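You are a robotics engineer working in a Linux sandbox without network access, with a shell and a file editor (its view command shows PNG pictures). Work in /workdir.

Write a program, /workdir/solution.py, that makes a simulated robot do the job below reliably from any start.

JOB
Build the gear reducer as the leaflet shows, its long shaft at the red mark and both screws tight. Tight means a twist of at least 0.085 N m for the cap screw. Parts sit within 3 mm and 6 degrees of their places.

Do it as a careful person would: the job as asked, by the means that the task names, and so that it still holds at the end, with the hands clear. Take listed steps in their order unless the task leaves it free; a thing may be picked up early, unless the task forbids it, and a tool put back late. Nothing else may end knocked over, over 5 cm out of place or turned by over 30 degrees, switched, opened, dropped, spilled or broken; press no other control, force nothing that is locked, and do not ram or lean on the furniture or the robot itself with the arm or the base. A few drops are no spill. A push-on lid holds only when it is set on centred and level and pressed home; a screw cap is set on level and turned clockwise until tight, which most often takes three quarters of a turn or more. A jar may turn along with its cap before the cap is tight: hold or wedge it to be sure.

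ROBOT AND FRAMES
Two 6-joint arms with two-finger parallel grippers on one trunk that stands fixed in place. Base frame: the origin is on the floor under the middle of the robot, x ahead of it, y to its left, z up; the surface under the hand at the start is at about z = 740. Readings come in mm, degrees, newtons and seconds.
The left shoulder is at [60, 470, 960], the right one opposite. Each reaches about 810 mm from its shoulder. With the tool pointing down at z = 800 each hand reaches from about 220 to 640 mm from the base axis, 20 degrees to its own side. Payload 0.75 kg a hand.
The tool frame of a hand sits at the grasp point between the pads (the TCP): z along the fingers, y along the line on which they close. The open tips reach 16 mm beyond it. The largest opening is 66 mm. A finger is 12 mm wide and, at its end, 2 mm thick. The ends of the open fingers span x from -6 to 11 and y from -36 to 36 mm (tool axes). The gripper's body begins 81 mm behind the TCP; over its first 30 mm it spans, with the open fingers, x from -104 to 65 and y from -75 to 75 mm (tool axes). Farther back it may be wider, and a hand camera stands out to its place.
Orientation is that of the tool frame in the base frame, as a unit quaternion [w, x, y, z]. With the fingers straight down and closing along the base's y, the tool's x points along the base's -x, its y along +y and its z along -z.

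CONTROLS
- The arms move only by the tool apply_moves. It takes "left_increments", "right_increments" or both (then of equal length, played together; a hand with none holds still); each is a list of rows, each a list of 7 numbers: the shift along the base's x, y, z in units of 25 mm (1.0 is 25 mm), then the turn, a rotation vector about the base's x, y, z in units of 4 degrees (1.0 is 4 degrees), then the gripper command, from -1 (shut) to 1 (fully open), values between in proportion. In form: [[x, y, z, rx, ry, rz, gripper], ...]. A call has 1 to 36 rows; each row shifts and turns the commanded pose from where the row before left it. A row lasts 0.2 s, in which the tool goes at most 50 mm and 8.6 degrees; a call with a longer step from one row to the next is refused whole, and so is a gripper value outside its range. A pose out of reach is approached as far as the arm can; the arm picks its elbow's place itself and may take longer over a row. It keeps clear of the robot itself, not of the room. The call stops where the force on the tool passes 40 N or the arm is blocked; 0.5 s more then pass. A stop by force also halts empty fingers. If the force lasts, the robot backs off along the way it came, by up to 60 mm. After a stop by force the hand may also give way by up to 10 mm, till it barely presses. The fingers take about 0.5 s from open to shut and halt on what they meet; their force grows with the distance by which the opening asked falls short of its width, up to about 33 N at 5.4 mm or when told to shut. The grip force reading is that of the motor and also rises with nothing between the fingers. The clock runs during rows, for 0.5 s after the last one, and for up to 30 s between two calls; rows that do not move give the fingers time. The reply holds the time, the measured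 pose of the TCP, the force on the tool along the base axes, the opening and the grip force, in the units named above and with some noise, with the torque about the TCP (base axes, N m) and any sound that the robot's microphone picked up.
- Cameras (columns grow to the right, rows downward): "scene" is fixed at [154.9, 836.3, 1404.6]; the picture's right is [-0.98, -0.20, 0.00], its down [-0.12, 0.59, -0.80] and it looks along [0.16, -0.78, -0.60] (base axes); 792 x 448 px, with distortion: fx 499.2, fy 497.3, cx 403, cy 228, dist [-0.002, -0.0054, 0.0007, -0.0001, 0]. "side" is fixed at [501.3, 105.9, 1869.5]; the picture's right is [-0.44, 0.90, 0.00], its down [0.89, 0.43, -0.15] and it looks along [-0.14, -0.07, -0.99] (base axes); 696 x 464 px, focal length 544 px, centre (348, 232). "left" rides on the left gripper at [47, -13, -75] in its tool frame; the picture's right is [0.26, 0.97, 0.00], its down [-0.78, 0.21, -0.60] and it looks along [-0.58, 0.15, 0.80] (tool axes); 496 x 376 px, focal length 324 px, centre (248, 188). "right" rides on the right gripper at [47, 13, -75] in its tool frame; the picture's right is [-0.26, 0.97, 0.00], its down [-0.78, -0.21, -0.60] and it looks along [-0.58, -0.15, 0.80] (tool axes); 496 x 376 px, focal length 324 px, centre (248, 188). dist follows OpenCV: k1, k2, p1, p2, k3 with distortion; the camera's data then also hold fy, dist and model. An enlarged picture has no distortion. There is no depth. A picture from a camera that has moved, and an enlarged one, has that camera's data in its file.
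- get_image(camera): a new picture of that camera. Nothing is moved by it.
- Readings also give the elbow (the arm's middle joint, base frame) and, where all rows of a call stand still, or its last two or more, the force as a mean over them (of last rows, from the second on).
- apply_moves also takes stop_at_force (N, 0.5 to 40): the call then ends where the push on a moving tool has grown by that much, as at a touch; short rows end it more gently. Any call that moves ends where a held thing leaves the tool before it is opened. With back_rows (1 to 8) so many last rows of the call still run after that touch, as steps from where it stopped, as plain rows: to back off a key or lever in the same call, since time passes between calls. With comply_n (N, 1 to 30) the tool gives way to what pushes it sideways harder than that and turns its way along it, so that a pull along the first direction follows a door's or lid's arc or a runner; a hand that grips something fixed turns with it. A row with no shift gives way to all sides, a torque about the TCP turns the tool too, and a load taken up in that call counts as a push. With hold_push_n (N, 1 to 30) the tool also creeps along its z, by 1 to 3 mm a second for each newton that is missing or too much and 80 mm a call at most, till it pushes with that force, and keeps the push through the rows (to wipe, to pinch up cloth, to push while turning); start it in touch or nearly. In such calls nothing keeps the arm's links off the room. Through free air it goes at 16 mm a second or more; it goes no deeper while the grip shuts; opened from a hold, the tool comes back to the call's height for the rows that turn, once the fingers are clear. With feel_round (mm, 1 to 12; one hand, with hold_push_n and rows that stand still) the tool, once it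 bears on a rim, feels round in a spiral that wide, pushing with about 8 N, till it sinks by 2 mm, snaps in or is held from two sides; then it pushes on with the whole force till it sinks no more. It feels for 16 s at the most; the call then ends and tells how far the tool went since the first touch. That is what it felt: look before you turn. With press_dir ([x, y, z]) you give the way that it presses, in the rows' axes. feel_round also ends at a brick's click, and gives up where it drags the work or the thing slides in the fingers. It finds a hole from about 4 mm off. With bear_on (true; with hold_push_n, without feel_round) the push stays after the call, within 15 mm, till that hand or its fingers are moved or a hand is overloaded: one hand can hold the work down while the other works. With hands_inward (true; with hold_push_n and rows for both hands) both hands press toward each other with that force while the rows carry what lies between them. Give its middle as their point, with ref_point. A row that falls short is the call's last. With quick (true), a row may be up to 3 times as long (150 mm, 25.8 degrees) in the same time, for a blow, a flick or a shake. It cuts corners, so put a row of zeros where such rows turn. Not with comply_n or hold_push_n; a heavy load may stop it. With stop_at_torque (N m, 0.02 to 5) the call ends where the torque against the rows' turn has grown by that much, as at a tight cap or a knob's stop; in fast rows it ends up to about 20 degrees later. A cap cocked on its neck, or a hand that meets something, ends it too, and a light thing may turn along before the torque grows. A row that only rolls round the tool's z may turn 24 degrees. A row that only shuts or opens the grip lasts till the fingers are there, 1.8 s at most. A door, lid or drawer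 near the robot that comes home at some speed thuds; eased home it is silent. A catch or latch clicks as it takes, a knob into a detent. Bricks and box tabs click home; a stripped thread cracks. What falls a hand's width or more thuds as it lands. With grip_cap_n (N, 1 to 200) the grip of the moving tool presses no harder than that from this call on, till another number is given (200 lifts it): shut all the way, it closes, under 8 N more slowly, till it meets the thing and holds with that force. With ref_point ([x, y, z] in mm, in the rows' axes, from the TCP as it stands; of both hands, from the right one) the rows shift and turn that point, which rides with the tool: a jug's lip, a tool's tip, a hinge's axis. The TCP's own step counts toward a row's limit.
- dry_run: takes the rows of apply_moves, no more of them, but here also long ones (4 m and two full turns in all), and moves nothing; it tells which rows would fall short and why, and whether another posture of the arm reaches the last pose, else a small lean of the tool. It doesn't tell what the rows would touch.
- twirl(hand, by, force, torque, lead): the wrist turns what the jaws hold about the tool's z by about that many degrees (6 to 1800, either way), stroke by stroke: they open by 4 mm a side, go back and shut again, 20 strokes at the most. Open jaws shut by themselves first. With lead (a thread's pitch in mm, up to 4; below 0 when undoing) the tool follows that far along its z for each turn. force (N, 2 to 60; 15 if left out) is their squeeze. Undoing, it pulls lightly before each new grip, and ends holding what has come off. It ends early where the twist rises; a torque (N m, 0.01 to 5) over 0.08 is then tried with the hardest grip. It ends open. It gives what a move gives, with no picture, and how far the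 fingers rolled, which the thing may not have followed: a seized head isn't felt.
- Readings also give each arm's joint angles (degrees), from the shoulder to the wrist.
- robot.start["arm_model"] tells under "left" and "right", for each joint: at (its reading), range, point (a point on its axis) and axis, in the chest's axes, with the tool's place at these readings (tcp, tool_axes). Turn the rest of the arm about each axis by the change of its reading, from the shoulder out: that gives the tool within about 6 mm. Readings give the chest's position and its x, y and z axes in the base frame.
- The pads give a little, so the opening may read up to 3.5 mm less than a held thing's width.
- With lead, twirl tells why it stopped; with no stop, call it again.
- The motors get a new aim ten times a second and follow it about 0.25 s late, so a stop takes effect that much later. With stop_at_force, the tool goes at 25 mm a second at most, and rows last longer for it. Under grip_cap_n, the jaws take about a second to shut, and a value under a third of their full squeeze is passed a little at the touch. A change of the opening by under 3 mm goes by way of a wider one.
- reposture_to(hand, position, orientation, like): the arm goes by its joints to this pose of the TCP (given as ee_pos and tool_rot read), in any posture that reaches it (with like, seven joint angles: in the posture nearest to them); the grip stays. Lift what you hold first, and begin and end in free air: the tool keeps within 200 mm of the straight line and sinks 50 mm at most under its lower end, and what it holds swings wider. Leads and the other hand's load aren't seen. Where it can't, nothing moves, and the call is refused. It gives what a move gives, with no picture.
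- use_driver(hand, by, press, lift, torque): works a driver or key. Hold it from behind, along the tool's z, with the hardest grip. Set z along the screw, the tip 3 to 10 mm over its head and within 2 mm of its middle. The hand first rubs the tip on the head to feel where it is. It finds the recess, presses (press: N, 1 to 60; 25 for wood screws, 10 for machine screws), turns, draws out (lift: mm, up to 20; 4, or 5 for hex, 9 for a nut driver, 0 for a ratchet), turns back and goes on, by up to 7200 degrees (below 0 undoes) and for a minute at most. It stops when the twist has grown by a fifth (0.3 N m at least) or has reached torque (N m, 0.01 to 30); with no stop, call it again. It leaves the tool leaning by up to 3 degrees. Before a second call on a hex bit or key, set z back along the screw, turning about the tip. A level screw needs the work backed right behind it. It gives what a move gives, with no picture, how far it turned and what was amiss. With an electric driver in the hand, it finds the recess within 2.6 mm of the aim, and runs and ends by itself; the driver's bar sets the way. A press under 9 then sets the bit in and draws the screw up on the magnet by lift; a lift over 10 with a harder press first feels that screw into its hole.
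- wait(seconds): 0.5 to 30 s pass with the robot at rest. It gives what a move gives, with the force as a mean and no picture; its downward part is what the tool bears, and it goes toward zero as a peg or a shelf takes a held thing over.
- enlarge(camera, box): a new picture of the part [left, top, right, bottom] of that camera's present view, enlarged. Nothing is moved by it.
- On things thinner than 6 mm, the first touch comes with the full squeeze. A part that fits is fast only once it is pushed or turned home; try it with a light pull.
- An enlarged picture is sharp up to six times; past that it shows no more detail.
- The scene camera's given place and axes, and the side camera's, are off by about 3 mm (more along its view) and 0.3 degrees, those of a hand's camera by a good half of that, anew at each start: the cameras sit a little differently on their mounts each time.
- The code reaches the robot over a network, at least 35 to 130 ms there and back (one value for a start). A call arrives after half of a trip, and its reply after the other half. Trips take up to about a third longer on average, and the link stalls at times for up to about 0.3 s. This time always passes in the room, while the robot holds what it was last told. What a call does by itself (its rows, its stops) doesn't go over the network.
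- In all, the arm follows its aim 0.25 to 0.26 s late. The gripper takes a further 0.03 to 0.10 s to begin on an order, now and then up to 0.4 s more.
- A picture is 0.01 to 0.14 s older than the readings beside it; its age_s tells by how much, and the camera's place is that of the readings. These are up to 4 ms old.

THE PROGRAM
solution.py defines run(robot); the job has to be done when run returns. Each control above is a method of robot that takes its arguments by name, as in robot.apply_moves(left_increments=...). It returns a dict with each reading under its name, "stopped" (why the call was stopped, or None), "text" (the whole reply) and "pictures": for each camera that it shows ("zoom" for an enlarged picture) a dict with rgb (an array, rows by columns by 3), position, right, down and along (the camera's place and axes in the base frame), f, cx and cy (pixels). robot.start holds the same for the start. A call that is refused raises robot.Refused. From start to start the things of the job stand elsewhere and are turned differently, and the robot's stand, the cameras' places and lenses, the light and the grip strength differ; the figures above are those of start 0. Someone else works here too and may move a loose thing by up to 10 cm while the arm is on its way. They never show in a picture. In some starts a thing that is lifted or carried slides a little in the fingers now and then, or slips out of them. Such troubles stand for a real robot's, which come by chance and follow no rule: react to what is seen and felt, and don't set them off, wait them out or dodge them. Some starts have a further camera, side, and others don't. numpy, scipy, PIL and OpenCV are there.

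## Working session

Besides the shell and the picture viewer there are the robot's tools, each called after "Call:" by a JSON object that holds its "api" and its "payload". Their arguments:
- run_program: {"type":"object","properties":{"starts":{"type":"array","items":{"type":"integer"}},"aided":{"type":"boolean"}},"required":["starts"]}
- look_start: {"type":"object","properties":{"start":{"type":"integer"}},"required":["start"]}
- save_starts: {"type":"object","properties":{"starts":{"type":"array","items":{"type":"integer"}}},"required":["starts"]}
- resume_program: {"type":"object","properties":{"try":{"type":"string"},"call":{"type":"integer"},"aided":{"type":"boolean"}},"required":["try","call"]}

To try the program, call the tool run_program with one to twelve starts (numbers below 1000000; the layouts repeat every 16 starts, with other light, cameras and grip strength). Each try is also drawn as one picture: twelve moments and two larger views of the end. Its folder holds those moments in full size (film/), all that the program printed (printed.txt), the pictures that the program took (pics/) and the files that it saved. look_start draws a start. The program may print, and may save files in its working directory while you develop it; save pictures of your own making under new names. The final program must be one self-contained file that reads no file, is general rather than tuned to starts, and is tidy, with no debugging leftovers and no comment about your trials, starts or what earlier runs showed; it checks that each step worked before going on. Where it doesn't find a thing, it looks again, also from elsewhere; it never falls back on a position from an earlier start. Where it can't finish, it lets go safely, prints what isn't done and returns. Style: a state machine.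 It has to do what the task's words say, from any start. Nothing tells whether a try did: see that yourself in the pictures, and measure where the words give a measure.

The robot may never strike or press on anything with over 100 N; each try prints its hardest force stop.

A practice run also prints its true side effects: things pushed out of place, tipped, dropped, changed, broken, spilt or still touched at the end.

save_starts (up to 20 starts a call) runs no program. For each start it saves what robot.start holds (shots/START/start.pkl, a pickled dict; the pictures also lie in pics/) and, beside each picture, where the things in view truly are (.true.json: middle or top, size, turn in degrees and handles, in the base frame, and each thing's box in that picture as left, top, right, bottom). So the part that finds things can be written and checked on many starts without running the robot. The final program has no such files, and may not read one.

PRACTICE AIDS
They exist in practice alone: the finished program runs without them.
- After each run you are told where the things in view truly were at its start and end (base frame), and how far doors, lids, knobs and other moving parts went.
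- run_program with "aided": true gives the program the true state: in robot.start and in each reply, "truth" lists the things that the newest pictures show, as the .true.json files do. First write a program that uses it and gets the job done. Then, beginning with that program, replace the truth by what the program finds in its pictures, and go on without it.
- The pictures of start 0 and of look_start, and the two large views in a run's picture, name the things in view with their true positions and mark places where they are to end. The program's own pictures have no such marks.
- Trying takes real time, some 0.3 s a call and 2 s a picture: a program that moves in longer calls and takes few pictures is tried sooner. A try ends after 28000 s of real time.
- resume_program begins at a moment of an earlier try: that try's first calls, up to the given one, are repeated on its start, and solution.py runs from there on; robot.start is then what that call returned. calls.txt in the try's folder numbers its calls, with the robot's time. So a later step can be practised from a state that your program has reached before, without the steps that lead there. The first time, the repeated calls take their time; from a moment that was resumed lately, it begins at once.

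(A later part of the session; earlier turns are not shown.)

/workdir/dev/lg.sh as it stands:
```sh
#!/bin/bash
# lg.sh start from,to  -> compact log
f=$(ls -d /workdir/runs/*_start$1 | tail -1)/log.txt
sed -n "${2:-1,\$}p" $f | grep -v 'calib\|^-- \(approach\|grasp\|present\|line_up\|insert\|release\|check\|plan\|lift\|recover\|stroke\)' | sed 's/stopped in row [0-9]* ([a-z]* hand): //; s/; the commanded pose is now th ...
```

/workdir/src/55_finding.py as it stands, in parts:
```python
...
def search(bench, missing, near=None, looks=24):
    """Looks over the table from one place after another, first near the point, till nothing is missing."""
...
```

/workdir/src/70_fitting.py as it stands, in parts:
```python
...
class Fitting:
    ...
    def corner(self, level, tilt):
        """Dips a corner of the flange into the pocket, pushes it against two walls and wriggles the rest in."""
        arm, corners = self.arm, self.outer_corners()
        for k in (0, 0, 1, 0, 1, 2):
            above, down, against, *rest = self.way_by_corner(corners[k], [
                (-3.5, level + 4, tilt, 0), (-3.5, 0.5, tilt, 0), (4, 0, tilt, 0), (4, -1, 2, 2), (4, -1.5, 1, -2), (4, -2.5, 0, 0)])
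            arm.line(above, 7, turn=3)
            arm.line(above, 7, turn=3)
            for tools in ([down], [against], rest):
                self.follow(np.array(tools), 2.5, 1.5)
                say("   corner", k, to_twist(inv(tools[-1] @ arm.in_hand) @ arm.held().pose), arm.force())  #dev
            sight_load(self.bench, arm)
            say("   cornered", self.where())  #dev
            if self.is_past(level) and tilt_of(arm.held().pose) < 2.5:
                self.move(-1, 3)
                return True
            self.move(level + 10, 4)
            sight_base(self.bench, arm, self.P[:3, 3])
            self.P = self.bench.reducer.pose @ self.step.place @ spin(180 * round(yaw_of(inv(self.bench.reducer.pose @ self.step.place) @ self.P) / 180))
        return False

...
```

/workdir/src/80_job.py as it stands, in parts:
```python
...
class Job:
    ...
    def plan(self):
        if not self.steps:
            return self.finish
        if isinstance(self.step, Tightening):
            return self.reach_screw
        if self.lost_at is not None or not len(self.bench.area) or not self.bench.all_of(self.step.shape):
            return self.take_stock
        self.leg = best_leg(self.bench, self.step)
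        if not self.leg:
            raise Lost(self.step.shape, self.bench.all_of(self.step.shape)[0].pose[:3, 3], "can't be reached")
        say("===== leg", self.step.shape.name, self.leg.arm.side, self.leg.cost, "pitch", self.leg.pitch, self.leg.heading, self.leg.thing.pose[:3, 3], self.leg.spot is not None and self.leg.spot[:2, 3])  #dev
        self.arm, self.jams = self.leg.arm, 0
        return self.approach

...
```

Call:
{"api": "run_program", "payload": {"starts": [176,177,178,179,180,181,182,184,186,187,188,189], "aided": true}}

```text
start 176: the program ran to its end; ended at 1180 s after 801 calls; force stops 0; side effects: none; picture: runs/024_start176/film.png
truly, at the start (base frame, mm): reducer base middle [397.0, 48.0, 786.0], turned -92.0 degrees; flanged housing middle [269.0, 377.0, 751.0], turned 168.0 degrees; ball bearing middle [337.0, 408.0, 746.0], turned -133.0 degrees; long shaft middle [476.0, 334.0, 795.0], turned -95.0 degrees; flanged housing middle [241.0, 300.0, 750.0], turned 171.0 degrees; ball bearing middle [492.0, 135.0, 746.0], turned -131.0 degrees; short shaft middle [470.0, 275.0, 786.0], turned -95.0 degrees; flanged housing middle [331.0, 264.0, 751.0], turned 75.0 degrees; ball bearing middle [486.0, 191.0, 746.0], turned 55.0 degrees; stepped shaft middle [481.0, 394.0, 786.0], turned -95.0 degrees; small gear middle [280.0, -126.0, 751.0], turned -110.0 degrees; large gear middle [266.0, -237.0, 751.0], turned 5.0 degrees; small gear middle [424.0, -251.0, 751.0], turned -36.0 degrees; large gear middle [327.0, -361.0, 751.0], turned 73.0 degrees; bridge bar middle [280.0, 50.0, 757.0], turned -97.0 degrees; hand wheel middle [535.0, -365.0, 751.0], turned 106.0 degrees
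truly, at the end (base frame, mm): reducer base middle [397.0, 48.0, 786.0], turned -92.0 degrees; flanged housing middle [395.0, -12.0, 765.0], turned -2.0 degrees; long shaft middle [400.0, 108.0, 813.0], turned -126.0 degrees; flanged housing middle [398.0, 48.0, 764.0], turned 178.0 degrees; ball bearing middle [395.0, -12.0, 774.0], turned -152.0 degrees; short shaft middle [398.0, 48.0, 804.0], turned -107.0 degrees; flanged housing middle [399.0, 108.0, 765.0], turned -2.0 degrees; ball bearing middle [399.0, 108.0, 774.0], turned 35.0 degrees; stepped shaft middle [395.0, -12.0, 804.0], turned -144.0 degrees; small gear middle [399.0, 108.0, 794.0], turned -64.0 degrees; large gear middle [398.0, 48.0, 794.0], turned -47.0 degrees; small gear middle [398.0, 48.0, 816.0], turned -45.0 degrees; large gear middle [396.0, -12.0, 816.0], turned 96.0 degrees; bridge bar middle [398.0, 48.0, 837.0], turned -92.0 degrees; hand wheel middle [535.0, -365.0, 751.0], turned 106.0 degrees; cap screw middle [246.0, 43.0, 744.0], turned 117.0 degrees
Not done: seating a screw, -118 mm along the base and 4 more

start 177: the program ran to its end; ended at 809 s after 523 calls; force stops 0; side effects: gt housing1 is still touched; picture: runs/024_start177/film.png
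truly, at the start (base frame, mm): reducer base middle [565.0, 29.0, 786.0], turned 90.0 degrees; flanged housing middle [442.0, 368.0, 751.0], turned -48.0 degrees; ball bearing middle [367.0, 218.0, 746.0], turned -102.0 degrees; long shaft middle [620.0, 324.0, 795.0], turned -96.0 degrees; flanged housing middle [347.0, 442.0, 750.0], turned 46.0 degrees; ball bearing middle [549.0, 500.0, 746.0], turned -101.0 degrees; short shaft middle [613.0, 264.0, 786.0], turned -96.0 degrees; flanged housing middle [478.0, 226.0, 751.0], turned -88.0 degrees; ball bearing middle [588.0, 399.0, 754.0], turned 70.0 degrees; stepped shaft middle [626.0, 383.0, 786.0], turned -96.0 degrees; small gear middle [514.0, -163.0, 751.0], turned -58.0 degrees; large gear middle [363.0, -219.0, 751.0], turned 3.0 degrees; small gear middle [473.0, -261.0, 751.0], turned 31.0 degrees; large gear middle [433.0, -389.0, 751.0], turned -115.0 degrees; bridge bar middle [393.0, -26.0, 757.0], turned -93.0 degrees; hand wheel middle [650.0, -474.0, 751.0], turned 131.0 degrees
truly, at the end (base frame, mm): reducer base middle [566.0, 28.0, 786.0], turned 90.0 degrees; flanged housing middle [420.0, 348.0, 751.0], turned -40.0 degrees; ball bearing middle [367.0, 218.0, 746.0], turned -102.0 degrees; long shaft middle [620.0, 324.0, 795.0], turned -96.0 degrees; flanged housing middle [348.0, 518.0, 997.0], turned 78.0 degrees; ball bearing middle [549.0, 500.0, 746.0], turned -101.0 degrees; short shaft middle [613.0, 264.0, 786.0], turned -96.0 degrees; flanged housing middle [565.0, -31.0, 765.0], turned -180.0 degrees; ball bearing middle [588.0, 399.0, 754.0], turned 70.0 degrees; stepped shaft middle [626.0, 383.0, 786.0], turned -96.0 degrees; small gear middle [514.0, -163.0, 751.0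], turned -58.0 degrees; large gear middle [363.0, -219.0, 751.0], turned 3.0 degrees; small gear middle [473.0, -261.0, 751.0], turned 31.0 degrees; large gear middle [433.0, -389.0, 751.0], turned -115.0 degrees; bridge bar middle [393.0, -26.0, 757.0], turned -93.0 degrees; hand wheel middle [650.0, -474.0, 751.0], turned 131.0 degrees
Giving up: there is no room for the green housing
While letting go: there is no room for the green housing
Not done: seating a green housing, +0 mm along the base and 17 more

start 178: the program ran to its end; ended at 1160 s after 786 calls; force stops 0; side effects: none; picture: runs/024_start178/film.png
truly, at the start (base frame, mm): reducer base middle [443.0, 34.0, 786.0], turned -95.0 degrees; flanged housing middle [369.0, 520.0, 751.0], turned -1.0 degrees; ball bearing middle [352.0, 424.0, 746.0], turned 176.0 degrees; long shaft middle [488.0, 293.0, 795.0], turned -87.0 degrees; flanged housing middle [281.0, 414.0, 750.0], turned -116.0 degrees; ball bearing middle [641.0, 300.0, 746.0], turned -18.0 degrees; short shaft middle [492.0, 233.0, 786.0], turned -87.0 degrees; flanged housing middle [329.0, 294.0, 751.0], turned 179.0 degrees; ball bearing middle [546.0, 125.0, 746.0], turned 62.0 degrees; stepped shaft middle [485.0, 353.0, 786.0], turned -87.0 degrees; small gear middle [407.0, -207.0, 751.0], turned 103.0 degrees; large gear middle [304.0, -212.0, 751.0], turned -80.0 degrees; small gear middle [420.0, -287.0, 751.0], turned -126.0 degrees; large gear middle [327.0, -475.0, 751.0], turned -87.0 degrees; bridge bar middle [318.0, 112.0, 757.0], turned -96.0 degrees; hand wheel middle [258.0, -357.0, 751.0], turned -121.0 degrees
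truly, at the end (base frame, mm): reducer base middle [442.0, 35.0, 786.0], turned -96.0 degrees; flanged housing middle [436.0, -25.0, 765.0], turned -6.0 degrees; ball bearing middle [449.0, 95.0, 774.0], turned 130.0 degrees; long shaft middle [449.0, 95.0, 813.0], turned -131.0 degrees; flanged housing middle [442.0, 35.0, 764.0], turned -6.0 degrees; ball bearing middle [436.0, -25.0, 774.0], turned -55.0 degrees; short shaft middle [442.0, 35.0, 804.0], turned -75.0 degrees; flanged housing middle [448.0, 95.0, 765.0], turned 174.0 degrees; ball bearing middle [442.0, 35.0, 774.0], turned 60.0 degrees; stepped shaft middle [436.0, -25.0, 804.0], turned -139.0 degrees; small gear middle [449.0, 95.0, 794.0], turned 171.0 degrees; large gear middle [442.0, 35.0, 794.0], turned -135.0 degrees; small gear middle [442.0, 35.0, 816.0], turned -132.0 degrees; large gear middle [437.0, -25.0, 816.0], turned -19.0 degrees; bridge bar middle [318.0, 112.0, 757.0], turned -96.0 degrees; hand wheel middle [258.0, -357.0, 751.0], turned -121.0 degrees
Not done: seating a bridge bar, +0 mm along the base and 5 more

start 179: the program ran to its end; ended at 1161 s after 760 calls; force stops 0; side effects: none; picture: runs/024_start179/film.png
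truly, at the start (base frame, mm): reducer base middle [522.0, -6.0, 786.0], turned -104.0 degrees; flanged housing middle [333.0, 271.0, 751.0], turned 170.0 degrees; ball bearing middle [392.0, 208.0, 746.0], turned -99.0 degrees; long shaft middle [548.0, 247.0, 795.0], turned -90.0 degrees; flanged housing middle [494.0, 412.0, 750.0], turned 77.0 degrees; ball bearing middle [297.0, 383.0, 746.0], turned -24.0 degrees; short shaft middle [547.0, 187.0, 786.0], turned -90.0 degrees; flanged housing middle [355.0, 129.0, 751.0], turned -80.0 degrees; ball bearing middle [416.0, 284.0, 746.0], turned 105.0 degrees; stepped shaft middle [548.0, 307.0, 786.0], turned -90.0 degrees; small gear middle [435.0, -223.0, 751.0], turned -123.0 degrees; large gear middle [313.0, -284.0, 751.0], turned 8.0 degrees; small gear middle [439.0, -328.0, 751.0], turned -150.0 degrees; large gear middle [343.0, -436.0, 751.0], turned 82.0 degrees; bridge bar middle [345.0, -87.0, 757.0], turned -86.0 degrees; hand wheel middle [508.0, -438.0, 751.0], turned 77.0 degrees
truly, at the end (base frame, mm): reducer base middle [522.0, -6.0, 786.0], turned -104.0 degrees; flanged housing middle [507.0, -64.0, 765.0], turned 166.0 degrees; ball bearing middle [536.0, 53.0, 774.0], turned -152.0 degrees; long shaft middle [536.0, 53.0, 813.0], turned -135.0 degrees; flanged housing middle [522.0, -5.0, 764.0], turned -14.0 degrees; ball bearing middle [507.0, -65.0, 774.0], turned -114.0 degrees; short shaft middle [521.0, -6.0, 804.0], turned -131.0 degrees; flanged housing middle [536.0, 53.0, 765.0], turned -14.0 degrees; ball bearing middle [521.0, -5.0, 774.0], turned 142.0 degrees; stepped shaft middle [507.0, -65.0, 804.0], turned -175.0 degrees; small gear middle [536.0, 53.0, 794.0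], turned -77.0 degrees; large gear middle [313.0, -284.0, 751.0], turned 8.0 degrees; small gear middle [439.0, -328.0, 751.0], turned -150.0 degrees; large gear middle [343.0, -436.0, 751.0], turned 82.0 degrees; bridge bar middle [345.0, -87.0, 757.0], turned -86.0 degrees; hand wheel middle [508.0, -438.0, 751.0], turned 77.0 degrees
Not done: seating a large gear, +0 mm along the base and 8 more

start 180: the program ran to its end; ended at 1193 s after 846 calls; force stops 0; side effects: none; picture: runs/024_start180/film.png
truly, at the start (base frame, mm): reducer base middle [556.0, 66.0, 786.0], turned -70.0 degrees; flanged housing middle [368.0, 412.0, 751.0], turned 166.0 degrees; ball bearing middle [436.0, 90.0, 746.0], turned 0.0 degrees; long shaft middle [575.0, 350.0, 795.0], turned -90.0 degrees; flanged housing middle [667.0, 464.0, 750.0], turned 14.0 degrees; ball bearing middle [706.0, 220.0, 746.0], turned 84.0 degrees; short shaft middle [575.0, 290.0, 786.0], turned -90.0 degrees; flanged housing middle [413.0, 271.0, 751.0], turned -12.0 degrees; ball bearing middle [413.0, 350.0, 746.0], turned 165.0 degrees; stepped shaft middle [575.0, 410.0, 786.0], turned -90.0 degrees; small gear middle [506.0, -167.0, 751.0], turned -41.0 degrees; large gear middle [391.0, -185.0, 751.0], turned -77.0 degrees; small gear middle [455.0, -291.0, 751.0], turned -77.0 degrees; large gear middle [429.0, -394.0, 751.0], turned -54.0 degrees; bridge bar middle [375.0, 56.0, 757.0], turned -96.0 degrees; hand wheel middle [552.0, -328.0, 751.0], turned -153.0 degrees
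truly, at the end (base frame, mm): reducer base middle [556.0, 66.0, 786.0], turned -70.0 degrees; flanged housing middle [368.0, 412.0, 751.0], turned 166.0 degrees; ball bearing middle [435.0, 90.0, 746.0], turned 0.0 degrees; long shaft middle [575.0, 350.0, 795.0], turned -90.0 degrees; flanged housing middle [474.0, 92.0, 760.0], turned 68.0 degrees; ball bearing middle [706.0, 220.0, 746.0], turned 84.0 degrees; short shaft middle [575.0, 290.0, 786.0], turned -90.0 degrees; flanged housing middle [536.0, 123.0, 765.0], turned 20.0 degrees; ball bearing middle [413.0, 350.0, 746.0], turned 165.0 degrees; stepped shaft middle [575.0, 410.0, 786.0], turned -90.0 degrees; small gear middle [506.0, -167.0, 751.0], turned -41.0 degrees; large gear middle [391.0, -185.0, 751.0], turned -77.0 degrees; small gear middle [455.0, -291.0, 751.0], turned -77.0 degrees; large gear middle [429.0, -394.0, 751.0], turned -54.0 degrees; bridge bar middle [375.0, 56.0, 757.0], turned -96.0 degrees; hand wheel middle [552.0, -328.0, 751.0], turned -153.0 degrees
Not done: seating a green housing, +0 mm along the base and 17 more

start 181: the program ran to its end; ended at 784 s after 543 calls; force stops 0; side effects: none; picture: runs/024_start181/film.png
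truly, at the start (base frame, mm): reducer base middle [530.0, 35.0, 786.0], turned -75.0 degrees; flanged housing middle [357.0, 308.0, 751.0], turned 108.0 degrees; ball bearing middle [321.0, 77.0, 746.0], turned -121.0 degrees; long shaft middle [571.0, 291.0, 795.0], turned -87.0 degrees; flanged housing middle [457.0, 483.0, 750.0], turned -110.0 degrees; ball bearing middle [375.0, 429.0, 746.0], turned -164.0 degrees; short shaft middle [574.0, 231.0, 786.0], turned -87.0 degrees; flanged housing middle [383.0, 189.0, 751.0], turned -173.0 degrees; ball bearing middle [632.0, 317.0, 746.0], turned 17.0 degrees; stepped shaft middle [568.0, 351.0, 786.0], turned -87.0 degrees; small gear middle [505.0, -204.0, 751.0], turned -80.0 degrees; large gear middle [373.0, -221.0, 751.0], turned -50.0 degrees; small gear middle [504.0, -305.0, 751.0], turned -43.0 degrees; large gear middle [495.0, -507.0, 751.0], turned -58.0 degrees; bridge bar middle [397.0, 1.0, 757.0], turned -87.0 degrees; hand wheel middle [340.0, -327.0, 751.0], turned -91.0 degrees
truly, at the end (base frame, mm): reducer base middle [523.0, 41.0, 786.0], turned -75.0 degrees; flanged housing middle [538.0, -17.0, 765.0], turned 15.0 degrees; ball bearing middle [321.0, 77.0, 746.0], turned -121.0 degrees; long shaft middle [571.0, 291.0, 795.0], turned -87.0 degrees; flanged housing middle [524.0, 41.0, 764.0], turned -165.0 degrees; ball bearing middle [375.0, 429.0, 746.0], turned -164.0 degrees; short shaft middle [574.0, 231.0, 786.0], turned -87.0 degrees; flanged housing middle [508.0, 99.0, 765.0], turned -165.0 degrees; ball bearing middle [632.0, 317.0, 746.0], turned 17.0 degrees; stepped shaft middle [568.0, 351.0, 786.0], turned -87.0 degrees; small gear middle [505.0, -204.0,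 751.0], turned -80.0 degrees; large gear middle [373.0, -221.0, 751.0], turned -50.0 degrees; small gear middle [504.0, -305.0, 751.0], turned -43.0 degrees; large gear middle [495.0, -507.0, 751.0], turned -58.0 degrees; bridge bar middle [397.0, 1.0, 757.0], turned -87.0 degrees; hand wheel middle [340.0, -327.0, 751.0], turned -91.0 degrees
Giving up: the blue housing can't be reached
Not done: seating a blue housing, +60 mm along the base and 16 more

start 182: the program ran to its end; ended at 1153 s after 754 calls; force stops 0; side effects: none; picture: runs/024_start182/film.png
truly, at the start (base frame, mm): reducer base middle [469.0, -54.0, 786.0], turned -92.0 degrees; flanged housing middle [225.0, 320.0, 751.0], turned 53.0 degrees; ball bearing middle [516.0, 256.0, 746.0], turned 74.0 degrees; long shaft middle [412.0, 232.0, 795.0], turned -97.0 degrees; flanged housing middle [278.0, 486.0, 750.0], turned 56.0 degrees; ball bearing middle [608.0, 268.0, 746.0], turned -48.0 degrees; short shaft middle [404.0, 172.0, 786.0], turned -97.0 degrees; flanged housing middle [328.0, -111.0, 751.0], turned 112.0 degrees; ball bearing middle [582.0, 346.0, 746.0], turned -92.0 degrees; stepped shaft middle [420.0, 291.0, 786.0], turned -97.0 degrees; small gear middle [369.0, -198.0, 751.0], turned 173.0 degrees; large gear middle [250.0, -264.0, 751.0], turned -114.0 degrees; small gear middle [354.0, -268.0, 751.0], turned -43.0 degrees; large gear middle [335.0, -431.0, 751.0], turned 8.0 degrees; bridge bar middle [219.0, -5.0, 757.0], turned -96.0 degrees; hand wheel middle [205.0, -402.0, 751.0], turned -53.0 degrees
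truly, at the end (base frame, mm): reducer base middle [470.0, -54.0, 786.0], turned -92.0 degrees; flanged housing middle [469.0, -114.0, 767.0], turned -2.0 degrees; ball bearing middle [470.0, -54.0, 774.0], turned 22.0 degrees; long shaft middle [471.0, 6.0, 813.0], turned -126.0 degrees; flanged housing middle [470.0, -54.0, 764.0], turned -2.0 degrees; ball bearing middle [468.0, -114.0, 776.0], turned -111.0 degrees; short shaft middle [470.0, -54.0, 805.0], turned -106.0 degrees; flanged housing middle [471.0, 5.0, 765.0], turned 178.0 degrees; ball bearing middle [471.0, 5.0, 774.0], turned -109.0 degrees; stepped shaft middle [467.0, -113.0, 807.0], turned -162.0 degrees; small gear middle [470.0, -54.0, 816.0], turned -163.0 degrees; large gear middle [470.0, -54.0, 794.0], turned -105.0 degrees; small gear middle [471.0, 6.0, 794.0], turned 56.0 degrees; large gear middle [467.0, -113.0, 818.0], turned 19.0 degrees; bridge bar middle [469.0, -53.0, 837.0], turned 88.0 degrees; hand wheel middle [205.0, -402.0, 751.0], turned -53.0 degrees
Not done: seating a screw, -118 mm along the base and 4 more

start 184: the program ran to its end; ended at 1199 s after 780 calls; force stops 0; side effects: none; picture: runs/024_start184/film.png
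truly, at the start (base frame, mm): reducer base middle [488.0, 41.0, 786.0], turned -94.0 degrees; flanged housing middle [364.0, 438.0, 751.0], turned 70.0 degrees; ball bearing middle [304.0, 338.0, 746.0], turned 110.0 degrees; long shaft middle [542.0, 387.0, 795.0], turned -89.0 degrees; flanged housing middle [283.0, 446.0, 750.0], turned -92.0 degrees; ball bearing middle [598.0, 171.0, 746.0], turned 8.0 degrees; short shaft middle [543.0, 327.0, 786.0], turned -89.0 degrees; flanged housing middle [398.0, 339.0, 751.0], turned -74.0 degrees; ball bearing middle [561.0, 253.0, 746.0], turned -78.0 degrees; stepped shaft middle [541.0, 447.0, 786.0], turned -89.0 degrees; small gear middle [508.0, -194.0, 751.0], turned -91.0 degrees; large gear middle [335.0, -140.0, 751.0], turned -41.0 degrees; small gear middle [355.0, -244.0, 751.0], turned -27.0 degrees; large gear middle [391.0, -426.0, 751.0], turned -113.0 degrees; bridge bar middle [317.0, 67.0, 757.0], turned -90.0 degrees; hand wheel middle [573.0, -364.0, 751.0], turned 97.0 degrees
truly, at the end (base frame, mm): reducer base middle [488.0, 41.0, 786.0], turned -94.0 degrees; flanged housing middle [492.0, 101.0, 765.0], turned -4.0 degrees; ball bearing middle [483.0, -20.0, 774.0], turned 5.0 degrees; long shaft middle [492.0, 100.0, 813.0], turned -132.0 degrees; flanged housing middle [488.0, 41.0, 764.0], turned -4.0 degrees; ball bearing middle [488.0, 41.0, 774.0], turned -7.0 degrees; flanged housing middle [483.0, -19.0, 765.0], turned 176.0 degrees; ball bearing middle [492.0, 101.0, 774.0], turned -71.0 degrees; stepped shaft middle [484.0, -20.0, 804.0], turned -146.0 degrees; small gear middle [488.0, 41.0, 816.0], turned -125.0 degrees; large gear middle [488.0, 41.0, 794.0], turned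 -65.0 degrees; small gear middle [492.0, 101.0, 794.0], turned 51.0 degrees; large gear middle [483.0, -20.0, 816.0], turned -146.0 degrees; bridge bar middle [488.0, 40.0, 837.0], turned -94.0 degrees; hand wheel middle [573.0, -364.0, 751.0], turned 97.0 degrees; cap screw middle [664.0, 213.0, 744.0], turned -159.0 degrees
Not done: seating a screw, -118 mm along the base and 4 more

start 186: the program ran to its end; ended at 1219 s after 764 calls; force stops 0; side effects: none; picture: runs/024_start186/film.png
truly, at the start (base frame, mm): reducer base middle [436.0, 84.0, 786.0], turned -82.0 degrees; flanged housing middle [286.0, 361.0, 751.0], turned -14.0 degrees; ball bearing middle [326.0, 266.0, 746.0], turned -75.0 degrees; long shaft middle [475.0, 350.0, 795.0], turned -90.0 degrees; flanged housing middle [563.0, 437.0, 750.0], turned 20.0 degrees; ball bearing middle [259.0, 520.0, 746.0], turned 65.0 degrees; short shaft middle [475.0, 290.0, 786.0], turned -90.0 degrees; flanged housing middle [254.0, 249.0, 751.0], turned -155.0 degrees; ball bearing middle [546.0, 156.0, 746.0], turned 109.0 degrees; stepped shaft middle [475.0, 410.0, 786.0], turned -90.0 degrees; small gear middle [405.0, -102.0, 751.0], turned -62.0 degrees; large gear middle [302.0, -176.0, 751.0], turned 169.0 degrees; small gear middle [445.0, -261.0, 751.0], turned -92.0 degrees; large gear middle [295.0, -295.0, 751.0], turned -16.0 degrees; bridge bar middle [248.0, 41.0, 757.0], turned -87.0 degrees; hand wheel middle [365.0, -438.0, 751.0], turned 134.0 degrees
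truly, at the end (base frame, mm): reducer base middle [435.0, 84.0, 786.0], turned -81.0 degrees; flanged housing middle [444.0, 25.0, 765.0], turned -171.0 degrees; ball bearing middle [426.0, 143.0, 774.0], turned -57.0 degrees; long shaft middle [426.0, 143.0, 813.0], turned -130.0 degrees; flanged housing middle [435.0, 84.0, 764.0], turned 9.0 degrees; ball bearing middle [443.0, 24.0, 774.0], turned -116.0 degrees; short shaft middle [435.0, 83.0, 804.0], turned -134.0 degrees; flanged housing middle [426.0, 143.0, 765.0], turned -171.0 degrees; stepped shaft middle [444.0, 24.0, 804.0], turned -142.0 degrees; small gear middle [426.0, 143.0, 794.0], turned -10.0 degrees; large gear middle [435.0, 83.0, 794.0], turned 166.0 degrees; small gear middle [435.0, 83.0, 816.0], turned -17.0 degrees; large gear middle [444.0, 24.0, 816.0], turned -82.0 degrees; bridge bar middle [435.0, 83.0, 837.0], turned -81.0 degrees; hand wheel middle [365.0, -438.0, 751.0], turned 134.0 degrees; cap screw middle [417.0, 201.0, 827.0], turned -55.0 degrees
Not done: tightening the screw +118 mm along the base and 1 more

start 187: the program ran to its end; ended at 1175 s after 782 calls; force stops 0; side effects: none; picture: runs/024_start187/film.png
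truly, at the start (base frame, mm): reducer base middle [416.0, -136.0, 786.0], turned -90.0 degrees; flanged housing middle [499.0, 330.0, 751.0], turned -18.0 degrees; ball bearing middle [523.0, 49.0, 746.0], turned 12.0 degrees; long shaft middle [412.0, 139.0, 795.0], turned -110.0 degrees; flanged housing middle [245.0, 182.0, 750.0], turned -24.0 degrees; ball bearing middle [529.0, -15.0, 746.0], turned -60.0 degrees; short shaft middle [391.0, 83.0, 786.0], turned -110.0 degrees; flanged housing middle [588.0, 190.0, 751.0], turned 47.0 degrees; ball bearing middle [221.0, 44.0, 746.0], turned 177.0 degrees; stepped shaft middle [433.0, 195.0, 786.0], turned -110.0 degrees; small gear middle [482.0, -339.0, 751.0], turned -46.0 degrees; large gear middle [261.0, -369.0, 751.0], turned -178.0 degrees; small gear middle [410.0, -435.0, 751.0], turned 24.0 degrees; large gear middle [316.0, -517.0, 751.0], turned 76.0 degrees; bridge bar middle [272.0, -148.0, 757.0], turned -103.0 degrees; hand wheel middle [469.0, -600.0, 751.0], turned -124.0 degrees
truly, at the end (base frame, mm): reducer base middle [416.0, -136.0, 786.0], turned -90.0 degrees; flanged housing middle [416.0, -195.0, 765.0], turned 180.0 degrees; ball bearing middle [416.0, -195.0, 774.0], turned -48.0 degrees; long shaft middle [416.0, -76.0, 813.0], turned -91.0 degrees; flanged housing middle [416.0, -135.0, 764.0], turned 0.0 degrees; ball bearing middle [416.0, -135.0, 774.0], turned -15.0 degrees; flanged housing middle [417.0, -76.0, 765.0], turned 0.0 degrees; ball bearing middle [416.0, -76.0, 774.0], turned 56.0 degrees; stepped shaft middle [416.0, -195.0, 804.0], turned -165.0 degrees; small gear middle [416.0, -76.0, 794.0], turned -31.0 degrees; large gear middle [416.0, -195.0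, 816.0], turned -165.0 degrees; small gear middle [416.0, -135.0, 816.0], turned 34.0 degrees; large gear middle [416.0, -135.0, 794.0], turned 155.0 degrees; bridge bar middle [416.0, -135.0, 837.0], turned -90.0 degrees; hand wheel middle [469.0, -600.0, 751.0], turned -124.0 degrees; cap screw middle [416.0, -18.0, 833.0], turned -8.0 degrees
Not done: seating a screw, +118 mm along the base and 3 more

start 188: the program ran to its end; ended at 1159 s after 734 calls; force stops 0; side effects: none; picture: runs/024_start188/film.png
truly, at the start (base frame, mm): reducer base middle [454.0, -19.0, 786.0], turned 74.0 degrees; flanged housing middle [328.0, 262.0, 751.0], turned -147.0 degrees; ball bearing middle [474.0, 393.0, 746.0], turned -75.0 degrees; long shaft middle [475.0, 250.0, 795.0], turned -90.0 degrees; flanged housing middle [583.0, 283.0, 750.0], turned -57.0 degrees; ball bearing middle [311.0, 350.0, 746.0], turned -34.0 degrees; short shaft middle [475.0, 190.0, 786.0], turned -90.0 degrees; flanged housing middle [298.0, 154.0, 751.0], turned -126.0 degrees; ball bearing middle [253.0, 275.0, 746.0], turned 21.0 degrees; stepped shaft middle [475.0, 310.0, 786.0], turned -90.0 degrees; small gear middle [432.0, -221.0, 751.0], turned -99.0 degrees; large gear middle [299.0, -258.0, 751.0], turned -107.0 degrees; small gear middle [412.0, -329.0, 751.0], turned -55.0 degrees; large gear middle [252.0, -422.0, 751.0], turned -171.0 degrees; bridge bar middle [291.0, -56.0, 757.0], turned -96.0 degrees; hand wheel middle [359.0, -486.0, 751.0], turned 17.0 degrees
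truly, at the end (base frame, mm): reducer base middle [454.0, -19.0, 786.0], turned 74.0 degrees; flanged housing middle [471.0, 39.0, 765.0], turned 164.0 degrees; ball bearing middle [439.0, -76.0, 774.0], turned -133.0 degrees; long shaft middle [438.0, -76.0, 813.0], turned -166.0 degrees; flanged housing middle [454.0, -19.0, 764.0], turned -16.0 degrees; ball bearing middle [454.0, -18.0, 774.0], turned -149.0 degrees; short shaft middle [454.0, -18.0, 804.0], turned -76.0 degrees; flanged housing middle [438.0, -77.0, 765.0], turned 164.0 degrees; ball bearing middle [471.0, 39.0, 774.0], turned 111.0 degrees; stepped shaft middle [471.0, 39.0, 804.0], turned -107.0 degrees; small gear middle [454.0, -18.0, 816.0], turned -74.0 degrees; large gear middle [454.0, -18.0, 794.0], turned -136.0 degrees; small gear middle [438.0, -76.0, 794.0], turned -49.0 degrees; large gear middle [471.0, 39.0, 816.0], turned 133.0 degrees; bridge bar middle [454.0, -18.0, 837.0], turned -106.0 degrees; hand wheel middle [359.0, -486.0, 751.0], turned 17.0 degrees
Not done: tightening the screw +118 mm along the base and 1 more

start 189: the program ran to its end; ended at 1208 s after 755 calls; force stops 0; side effects: none; picture: runs/024_start189/film.png
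truly, at the start (base frame, mm): reducer base middle [404.0, 64.0, 786.0], turned -94.0 degrees; flanged housing middle [291.0, 258.0, 751.0], turned -107.0 degrees; ball bearing middle [384.0, 498.0, 746.0], turned 82.0 degrees; long shaft middle [435.0, 341.0, 795.0], turned -92.0 degrees; flanged housing middle [539.0, 420.0, 750.0], turned 55.0 degrees; ball bearing middle [393.0, 547.0, 746.0], turned 180.0 degrees; short shaft middle [433.0, 281.0, 786.0], turned -92.0 degrees; flanged housing middle [543.0, 208.0, 751.0], turned -173.0 degrees; ball bearing middle [544.0, 108.0, 746.0], turned -57.0 degrees; stepped shaft middle [437.0, 400.0, 786.0], turned -92.0 degrees; small gear middle [415.0, -147.0, 751.0], turned -109.0 degrees; large gear middle [280.0, -195.0, 751.0], turned 43.0 degrees; small gear middle [395.0, -221.0, 751.0], turned -75.0 degrees; large gear middle [380.0, -369.0, 751.0], turned -21.0 degrees; bridge bar middle [272.0, 17.0, 757.0], turned -77.0 degrees; hand wheel middle [560.0, 20.0, 751.0], turned -158.0 degrees
truly, at the end (base frame, mm): reducer base middle [403.0, 64.0, 786.0], turned -94.0 degrees; flanged housing middle [399.0, 5.0, 765.0], turned 176.0 degrees; ball bearing middle [404.0, 65.0, 774.0], turned 18.0 degrees; long shaft middle [407.0, 125.0, 813.0], turned -136.0 degrees; flanged housing middle [403.0, 65.0, 764.0], turned -4.0 degrees; ball bearing middle [407.0, 124.0, 774.0], turned 115.0 degrees; short shaft middle [404.0, 65.0, 804.0], turned -142.0 degrees; flanged housing middle [407.0, 124.0, 765.0], turned 176.0 degrees; ball bearing middle [400.0, 5.0, 774.0], turned -71.0 degrees; stepped shaft middle [399.0, 5.0, 804.0], turned -143.0 degrees; small gear middle [407.0, 125.0, 794.0], turned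 -16.0 degrees; large gear middle [399.0, 5.0, 816.0], turned 37.0 degrees; small gear middle [403.0, 65.0, 816.0], turned -22.0 degrees; large gear middle [404.0, 65.0, 794.0], turned 98.0 degrees; bridge bar middle [403.0, 65.0, 837.0], turned -94.0 degrees; hand wheel middle [560.0, 20.0, 751.0], turned -158.0 degrees
Not done: seating a hand wheel, -60 mm along the base and 0 more
```

```bash
cd /workdir; du -sh runs/024_*/pics | head -3; df -h /workdir | tail -1; cat > /tmp/tr.py <<'E'
import re,glob,collections,numpy as np
R=collections.defaultdict(list)
for f in sorted(glob.glob('/workdir/runs/024_*/log.txt')):
    cur=None
    for l in open(f):
        if l.startswith('TRIAL'): cur=l.split()
        if l.startswith('RESULT'):
            w=[float(x) for x in re.search(r'\[(.*?)\]',l).group(1).split()]
            m=re.findall(r'\(\[(\d+), (-?\d+), (\d+)\], (-?\d+), (\d+)\)',l)
            R[f.split('start')[1][:3]].append((cur[1],int(cur[2]),float(cur[4]),float(cur[6]),w,m))
S=collections.defaultdict(list)
for s,rs in R.items():
    print(s,' '.join(f"{v}{k}:{'/'.join(x[2][1:]+'t'+x[4] for x in m)}({w[5]:.0f})" for v,k,d,e,w,m in rs)); print('   dir',[ (k,d,e) for v,k,d,e,w,m in rs[:30:4]])
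E
python3 /tmp/tr.py; for s in 176 177 178 179 180 181 182 184 186 187 188 189; do echo "== $s"; dev/lg.sh $s | grep -n '!!!!' | cut -c1-90 | sed 's/!!!! //' | head -24 | tr '\n' ';'; echo; done
```

```text
62M	runs/024_start176/pics
42M	runs/024_start177/pics
62M	runs/024_start178/pics
/dev/vda        252G  2.7G   79G   4% /
176 C0:(-2) D3:(3) E0:(0) A0:(1) B0:(0) C1:(0) D3:(4) E1:(1) A1:(1) B1:(0) D3:(2) E0:(0) A0:(0) B0:(0) C0:(0) D3:(2) E1:(1) A1:(1) B1:(1) C1:(1) E0:(-0) A0:(-0) B0:(0) C0:(-9)
   dir [(0, 1.0, 17.9), (0, 1.0, 15.18), (1, 0.02, 21.04), (0, 1.0, -3.05), (1, 0.05, 3.88), (0, 0.99, 10.9)]
177 D3:(6) E0:(4) A0:(7) B0:(7) C0:(4) D3:(5) E1:(5) A1:(5) B1:(4) C1:(5) E0:(2) A0:(2) B0:(1) C0:(0) D3:(4) E1:(0) A1:(-0) B1:(3) C1:(0) D3:(4)
   dir [(3, -1.0, -2.64), (0, 1.0, -13.27), (1, 0.02, -7.35), (0, 1.0, 7.24), (1, 0.07, 8.19)]
178 E0:(0) A0:(-0) B0:(0) C0:(-0) D3:(3) E1:(-0) A1:(-0) B1:(1) C1:(0) D3:(4) A0:(-1) B0:(-1) C0:(-1) D3:(4) E0:(-0) A1:(-0) B1:(-0) C1:(-1) D3:(3) E1:(-0) B0:(0) C0:(0) D3:(4) E0:(3) A0:(-0) B1:(16) C1:(3) D3:(4) E1:(3) A1:(0)
   dir [(0, 1.0, 12.91), (3, -1.0, 14.96), (1, 0.1, 10.41), (0, 1.0, 4.02), (1, 0.02, 10.37), (0, 1.0, 7.27), (0, 1.0, -10.76), (1, 0.05, 4.57)]
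179 A0:(0) B0:(0) B0:(6) C0:(-0) D3:(3) E0:(-0) A0:(2) B1:(-0) C0:(1) D3:(4) E0:(-0) A0:(-0) B0:(0)
   dir [(0, 0.95, 3.89), (3, -0.97, 7.12), (0, 0.98, 10.18), (0, 0.98, 1.94)]
180 B0:(1) C0:(-0) D3:(2) E0:(3) A0:(1) C0:(1) D3:(4) E0:(1) A0:(1)
   dir [(0, 0.98, 5.36), (0, 0.98, 0.21), (0, 0.97, -10.9)]
181 C0:(0) D3:(4) E0:(0) A0:(0) B0:(4) C1:(5) D3:(4) E1:(1) A1:(0) B1:(1) D3:(4) E0:(0) A0:(4) B0:(4) C0:(1) D3:(8) E1:(5) A1:(5) B1:(8) C1:(10) E0:(1) A0:(0) B0:(1) C0:(1) D3:(6)
   dir [(0, 0.99, 4.93), (0, 0.99, -10.7), (1, 0.17, -2.0), (0, 0.98, -10.7), (1, 0.22, -10.7), (0, 0.96, 6.82), (3, -0.96, -9.28)]
== 176
287:Lost('the blue housing slipped from the fingers');294:Lost("the blue housing isn't where it was");344:Jam('the bearing hangs 4 mm above its place');513:Lost("the screw isn't where it was");
== 177
173:Jam('the blue housing hangs 9 mm above its place');175:"the blue housing can't be seated with this grip";320:Jam('the green housing hangs 3 mm above its place');322:"the green housing can't be seated with this grip";373:Jam('the green housing hangs 13 mm above its place');375:"the green housing can't be seated with this grip";377:Setback('there is no room for the green housing');379:"the green housing can't be seated with this grip";381:Setback('there is no room for the green housing');383:"the green housing can't be seated with this grip";385:Setback('there is no room for the green housing');387:"the green housing can't be seated with this grip";389:Setback('there is no room for the green housing');391:"the green housing can't be seated with this grip";393:Setback('there is no room for the green housing');395:"the green housing can't be seated with this grip";397:Setback('there is no room for the green housing');
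== 178

== 179
61:Jam('the blue housing was stopped on its way in');68:Jam('the blue housing was stopped on its way in');79:Lost('the blue housing slipped from the fingers');182:Jam('the green housing was stopped on its way in');184:Lost('the green housing slipped from the fingers');216:"the blue housing can't be seated with this grip";281:Jam('the blue housing was stopped on its way in');282:Lost('the blue housing slipped from the fingers');293:"the blue housing can't be seated with this grip";
== 180
79:Lost('the blue housing slipped from the fingers');147:Lost('the green housing slipped from the fingers');166:Setback('not found: green housing');183:Setback('not found: green housing');198:Setback('not found: green housing');215:Setback('not found: green housing');232:Setback('not found: green housing');248:Setback('not found: green housing');263:Setback('not found: green housing');281:Setback('not found: green housing');298:Setback('not found: green housing');
== 181
42:Setback('not found: bridge bar');273:Lost('the green housing slipped from the fingers');294:Setback("the green housing doesn't sit in its place");363:Lost('the blue housing slipped from the fingers');367:Lost("the blue housing can't be reached");370:Lost("the blue housing can't be reached");373:Lost("the blue housing can't be reached");376:Lost("the blue housing can't be reached");379:Lost("the blue housing can't be reached");382:Lost("the blue housing can't be reached");385:Lost("the blue housing can't be reached");388:Lost("the blue housing can't be reached");392:Lost("the blue housing can't be reached");396:Lost("the blue housing can't be reached");400:Lost("the blue housing can't be reached");404:Lost("the blue housing can't be reached");408:Lost("the blue housing can't be reached");412:Lost("the blue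 housing can't be reached");
== 182
114:Jam('the bearing hangs 9 mm above its place');116:"the bearing can't be seated with this grip";331:Setback('the right hand met something on its way');335:Setback('the right hand met something on its way');339:Setback('the right hand met something on its way');343:Setback('the right hand met something on its way');347:Setback('the right hand met something on its way');351:Setback('the right hand met something on its way');
== 184
280:Lost("the screw isn't where it was");288:'the screw has moved';312:Setback("the screw doesn't sit in its place");316:Lost("the screw isn't where it was");352:Lost("the screw isn't where it was");360:'the screw has moved';382:Setback("the screw doesn't sit in its place");386:Lost("the screw isn't where it was");395:'the screw has moved';423:Setback("the screw doesn't sit in its place");
== 186
92:Lost("the bearing isn't where it was");345:Jam('the screw hangs 32 mm above its place');
== 187
45:"the blue housing can't be seated with this grip";57:"the blue housing can't be seated with this grip";113:Lost("the blue housing isn't where it was");206:Setback("the bearing doesn't sit in its place");
== 188
275:Setback('the right hand met something on its way');
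== 189
```

```bash
cd /workdir; cat >> /tmp/tr.py <<'E'
print()
for s in ('177','179','180','181'):
    print(s,'; '.join(f"{v}{k} e{e:.0f} {w[0]:.0f},{w[1]:.0f},{w[2]:.0f}|{w[5]:.1f}" for v,k,d,e,w,m in R[s] if v!='D'))
E
python3 /tmp/tr.py | tail -4; for s in 182 184 186 187 188 189; do echo "== $s"; dev/lg.sh $s | grep 'leg .*housing\|cornered' | sed 's/===== leg//; s/cornered//; s/False//; s/\[[0-9]\{3\}.*//' | tr '\n' ' '; echo; done; dev/lg.sh 182 | sed -n 60,85p
```

```text
177 E0 e-13 -0,-0,-0|3.8; A0 e-12 -1,-0,-0|7.4; B0 e-13 -1,-1,0|7.0; C0 e-13 1,0,0|4.5; E1 e-7 -0,-0,-0|4.9; A1 e-6 -0,-1,0|4.6; B1 e-7 -4,4,0|4.0; C1 e-5 -3,2,1|4.9; E0 e6 2,2,-0|1.5; A0 e4 2,3,-0|2.3; B0 e7 2,2,-0|1.4; C0 e6 -0,0,1|0.5; E1 e8 0,2,-0|0.5; A1 e8 0,0,0|-0.4; B1 e7 -1,0,0|3.0; C1 e7 0,0,1|0.0
179 A0 e4 0,0,-0|0.2; B0 e5 1,0,-0|0.5; B0 e5 -4,3,-4|5.8; C0 e8 -0,-1,0|-0.5; E0 e3 0,1,0|-0.1; A0 e-7 -4,3,-0|2.1; B1 e8 -1,0,0|-0.2; C0 e10 1,-1,-0|0.6; E0 e8 -0,1,0|-0.2; A0 e1 -1,-0,0|-0.3; B0 e2 -0,1,-0|0.5
180 B0 e5 0,0,-1|0.6; C0 e4 5,5,-0|-0.4; E0 e3 4,3,0|2.8; A0 e0 -0,-1,-0|1.4; C0 e5 0,-0,0|1.2; E0 e0 0,0,0|0.8; A0 e-11 0,-0,1|0.6
181 C0 e5 0,0,0|0.3; E0 e-8 -0,-0,0|0.1; A0 e-11 -0,-0,0|0.3; B0 e-11 -1,-2,-0|4.3; C1 e-7 -0,0,-0|4.6; E1 e-0 0,-0,0|1.1; A1 e-2 0,-1,0|0.4; B1 e-1 0,0,0|0.7; E0 e-1 0,0,0|0.2; A0 e-11 -5,-5,-0|3.7; B0 e-11 -2,-2,-0|3.8; C0 e-11 1,1,0|1.0; E1 e-11 0,-1,-1|4.7; A1 e-11 0,0,1|4.7; B1 e-11 3,-4,0|7.9; C1 e-11 1,-0,0|10.4; E0 e7 1,0,-0|0.7; A0 e4 0,0,-0|0.2; B0 e4 -1,-1,-1|1.2; C0 e-2 -1,-0,0|1.0
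== 182
 blue housing right 3.88 pitch 25 60   [-0.8 0.4 0.4 -0.2 0.7 0.5]  green housing left 6.71 pitch -10 310   green housing right 2 pitch 15 50   [0 0.2 -0.4 0.2 0.9 -0.4]  blue housing left 6.99 pitch -5 270   blue housing right 1.65 pitch 5 60   [0.2 -0.1 -0.3 0.2 0.9 0 ] 
== 184
 blue housing left 1.81 pitch 5 300   [0 0.3 0.2 1 0.2 -0.1]  green housing left 5.54 pitch 20 150   [0.1 0.1 0.6 0.6 -0.1 0.2]  blue housing left 5.31 pitch 30 120   [0.4 -0.1 0 1.1 -0.1 -0.2] 
== 186
 blue housing left 0.55 pitch 0 300   [-0.2 -0.3 0.2 1.2 0.2 0.2]  green housing left 0.7 pitch 0 320   [0 -0.2 0 0.6 0.3 -0.1]  blue housing left 4.19 pitch 15 100   [0.5 0.4 0.1 1.4 0.3 -0.2] 
== 187
 blue housing left 11.33 pitch 25 280   blue housing left 11.31 pitch 25 280   blue housing left 11.38 pitch 25 280   [1.2 -0.1 0.1 2 -1.2 0.5]  green housing left 6.99 pitch 0 300   green housing right 3.6 pitch 20 80   [-0.2 -0.1 -0.3 1.2 0.5 -0.2]  blue housing left 7.3 pitch 0 0   blue housing right 4.29 pitch 25 160   blue housing left 7.3 pitch 0 0   blue housing right 4.3 pitch 25 160   [0.2 0 0.6 0.7 0 -1.4] 
== 188
 blue housing left 6 pitch 35 320   [0.3 0 0.8 1 -2.1 0.7]  green housing left 3.8 pitch 25 340   [0.3 0 0 0.4 -1.5 0.7]  blue housing left 4.93 pitch 25 20   [0.8 0.3 -0.4 1 -0.9 0.6] 
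== 189
 blue housing left 0.88 pitch 0 310   [-0.1 -0.4 0 1.4 -0.5 -0.3]  green housing left 0.5 pitch 0 310   [-0.1 -0.4 0.1 1.5 -0.6 0.2]  blue housing left 2.15 pitch 5 300   [0 -0.2 0.4 1.4 -1.1 -0.1] 
cornered [0 0.2 -0.4 0.2 0.9 -0.4]
held 0.91 61 [-0.1 0 0.3 0 0 0 ] 39.9 p154
inserted [0 0.1 0.1 -0.2 0.6 -0.2]
seated 0.76 88 | 0.88 78 [0.1 -0.5 0.4 0.6 0 -0.2] | 0.88 78 [0.1 -0.6 0.5 0.6 0 -0.1] p158 [([470, -54, 764], -1, 0)]
===== leg blue housing left 6.99 pitch -5 270 [231.9 320.1 739.4] [350 25]
inspect blue housing 0.93 119 [-0.1 0 0 0.9 -0.2 0.8] 53.19 p161 [([225, 320, 751], 53, 0)]
grasp [-0.1 0.2 -0.2 0.8 -0.6 0.6] 35.4
-- set_down l blue housing t 246.7 call 166
held 0.68 67 [-0.5 -0.1 0.4 0 -0.1 1 ] 35.4 p169
held 0.64 64 [0.1 0 -0.1 0 0 -0.1] 35.4 p172
stood [0.1 0 -0.2 -0.7 -0.1 0.6]
inspect blue housing 0.84 108 [-0.1 0 -0.3 0.8 -1.1 0.3] 9.53 p178 [([344, 24, 751], 10, 0)]
===== leg blue housing right 1.65 pitch 5 60 [350.3 23.8 739.4] False
inspect blue housing 0.92 108 [0 -0.1 -0.1 -0.5 0.4 -0.2] 9.4 p181 [([344, 24, 751], 10, 0)]
grasp [0 0.3 0.1 0.6 -0.3 0.2] 35.4
held 0.8 78 [0.6 -0.5 -0.8 0.8 1.1 2.1] 35.4 p190
base 0.88 257 [0.1 0.1 0.2 -0.6 0 -1.1] p191
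held 0.76 74 [-0.5 -0.1 -0.8 0 -0.2 0.1] 35.4 p193
base 0.85 76 [0.2 0 0 0.6 0.1 0.4] p194
corner 0 [0 -0.1 0.1 -0.6 -0.2 0 ] [-0.7 -0.4 3.5]
corner 0 [-0.6 0.9 -0.9 -3.5 -3.2 -0.1] [-12 -11.1 6.8]
corner 0 [-0.7 0.5 0.2 -3.5 -2.7 1.8] [-3.1 -2.6 3.7]
held 0.88 61 [0.9 -0.6 -0.5 -0.4 -0.7 0.7] 35.1 p200
cornered [0.2 -0.1 -0.3 0.2 0.9 0 ]
held 0.87 59 [-0.2 0.2 0.1 0 0 0.1] 35.1 p202
inserted [-0.1 0.1 -0.1 -0.1 0.6 0.3]
```

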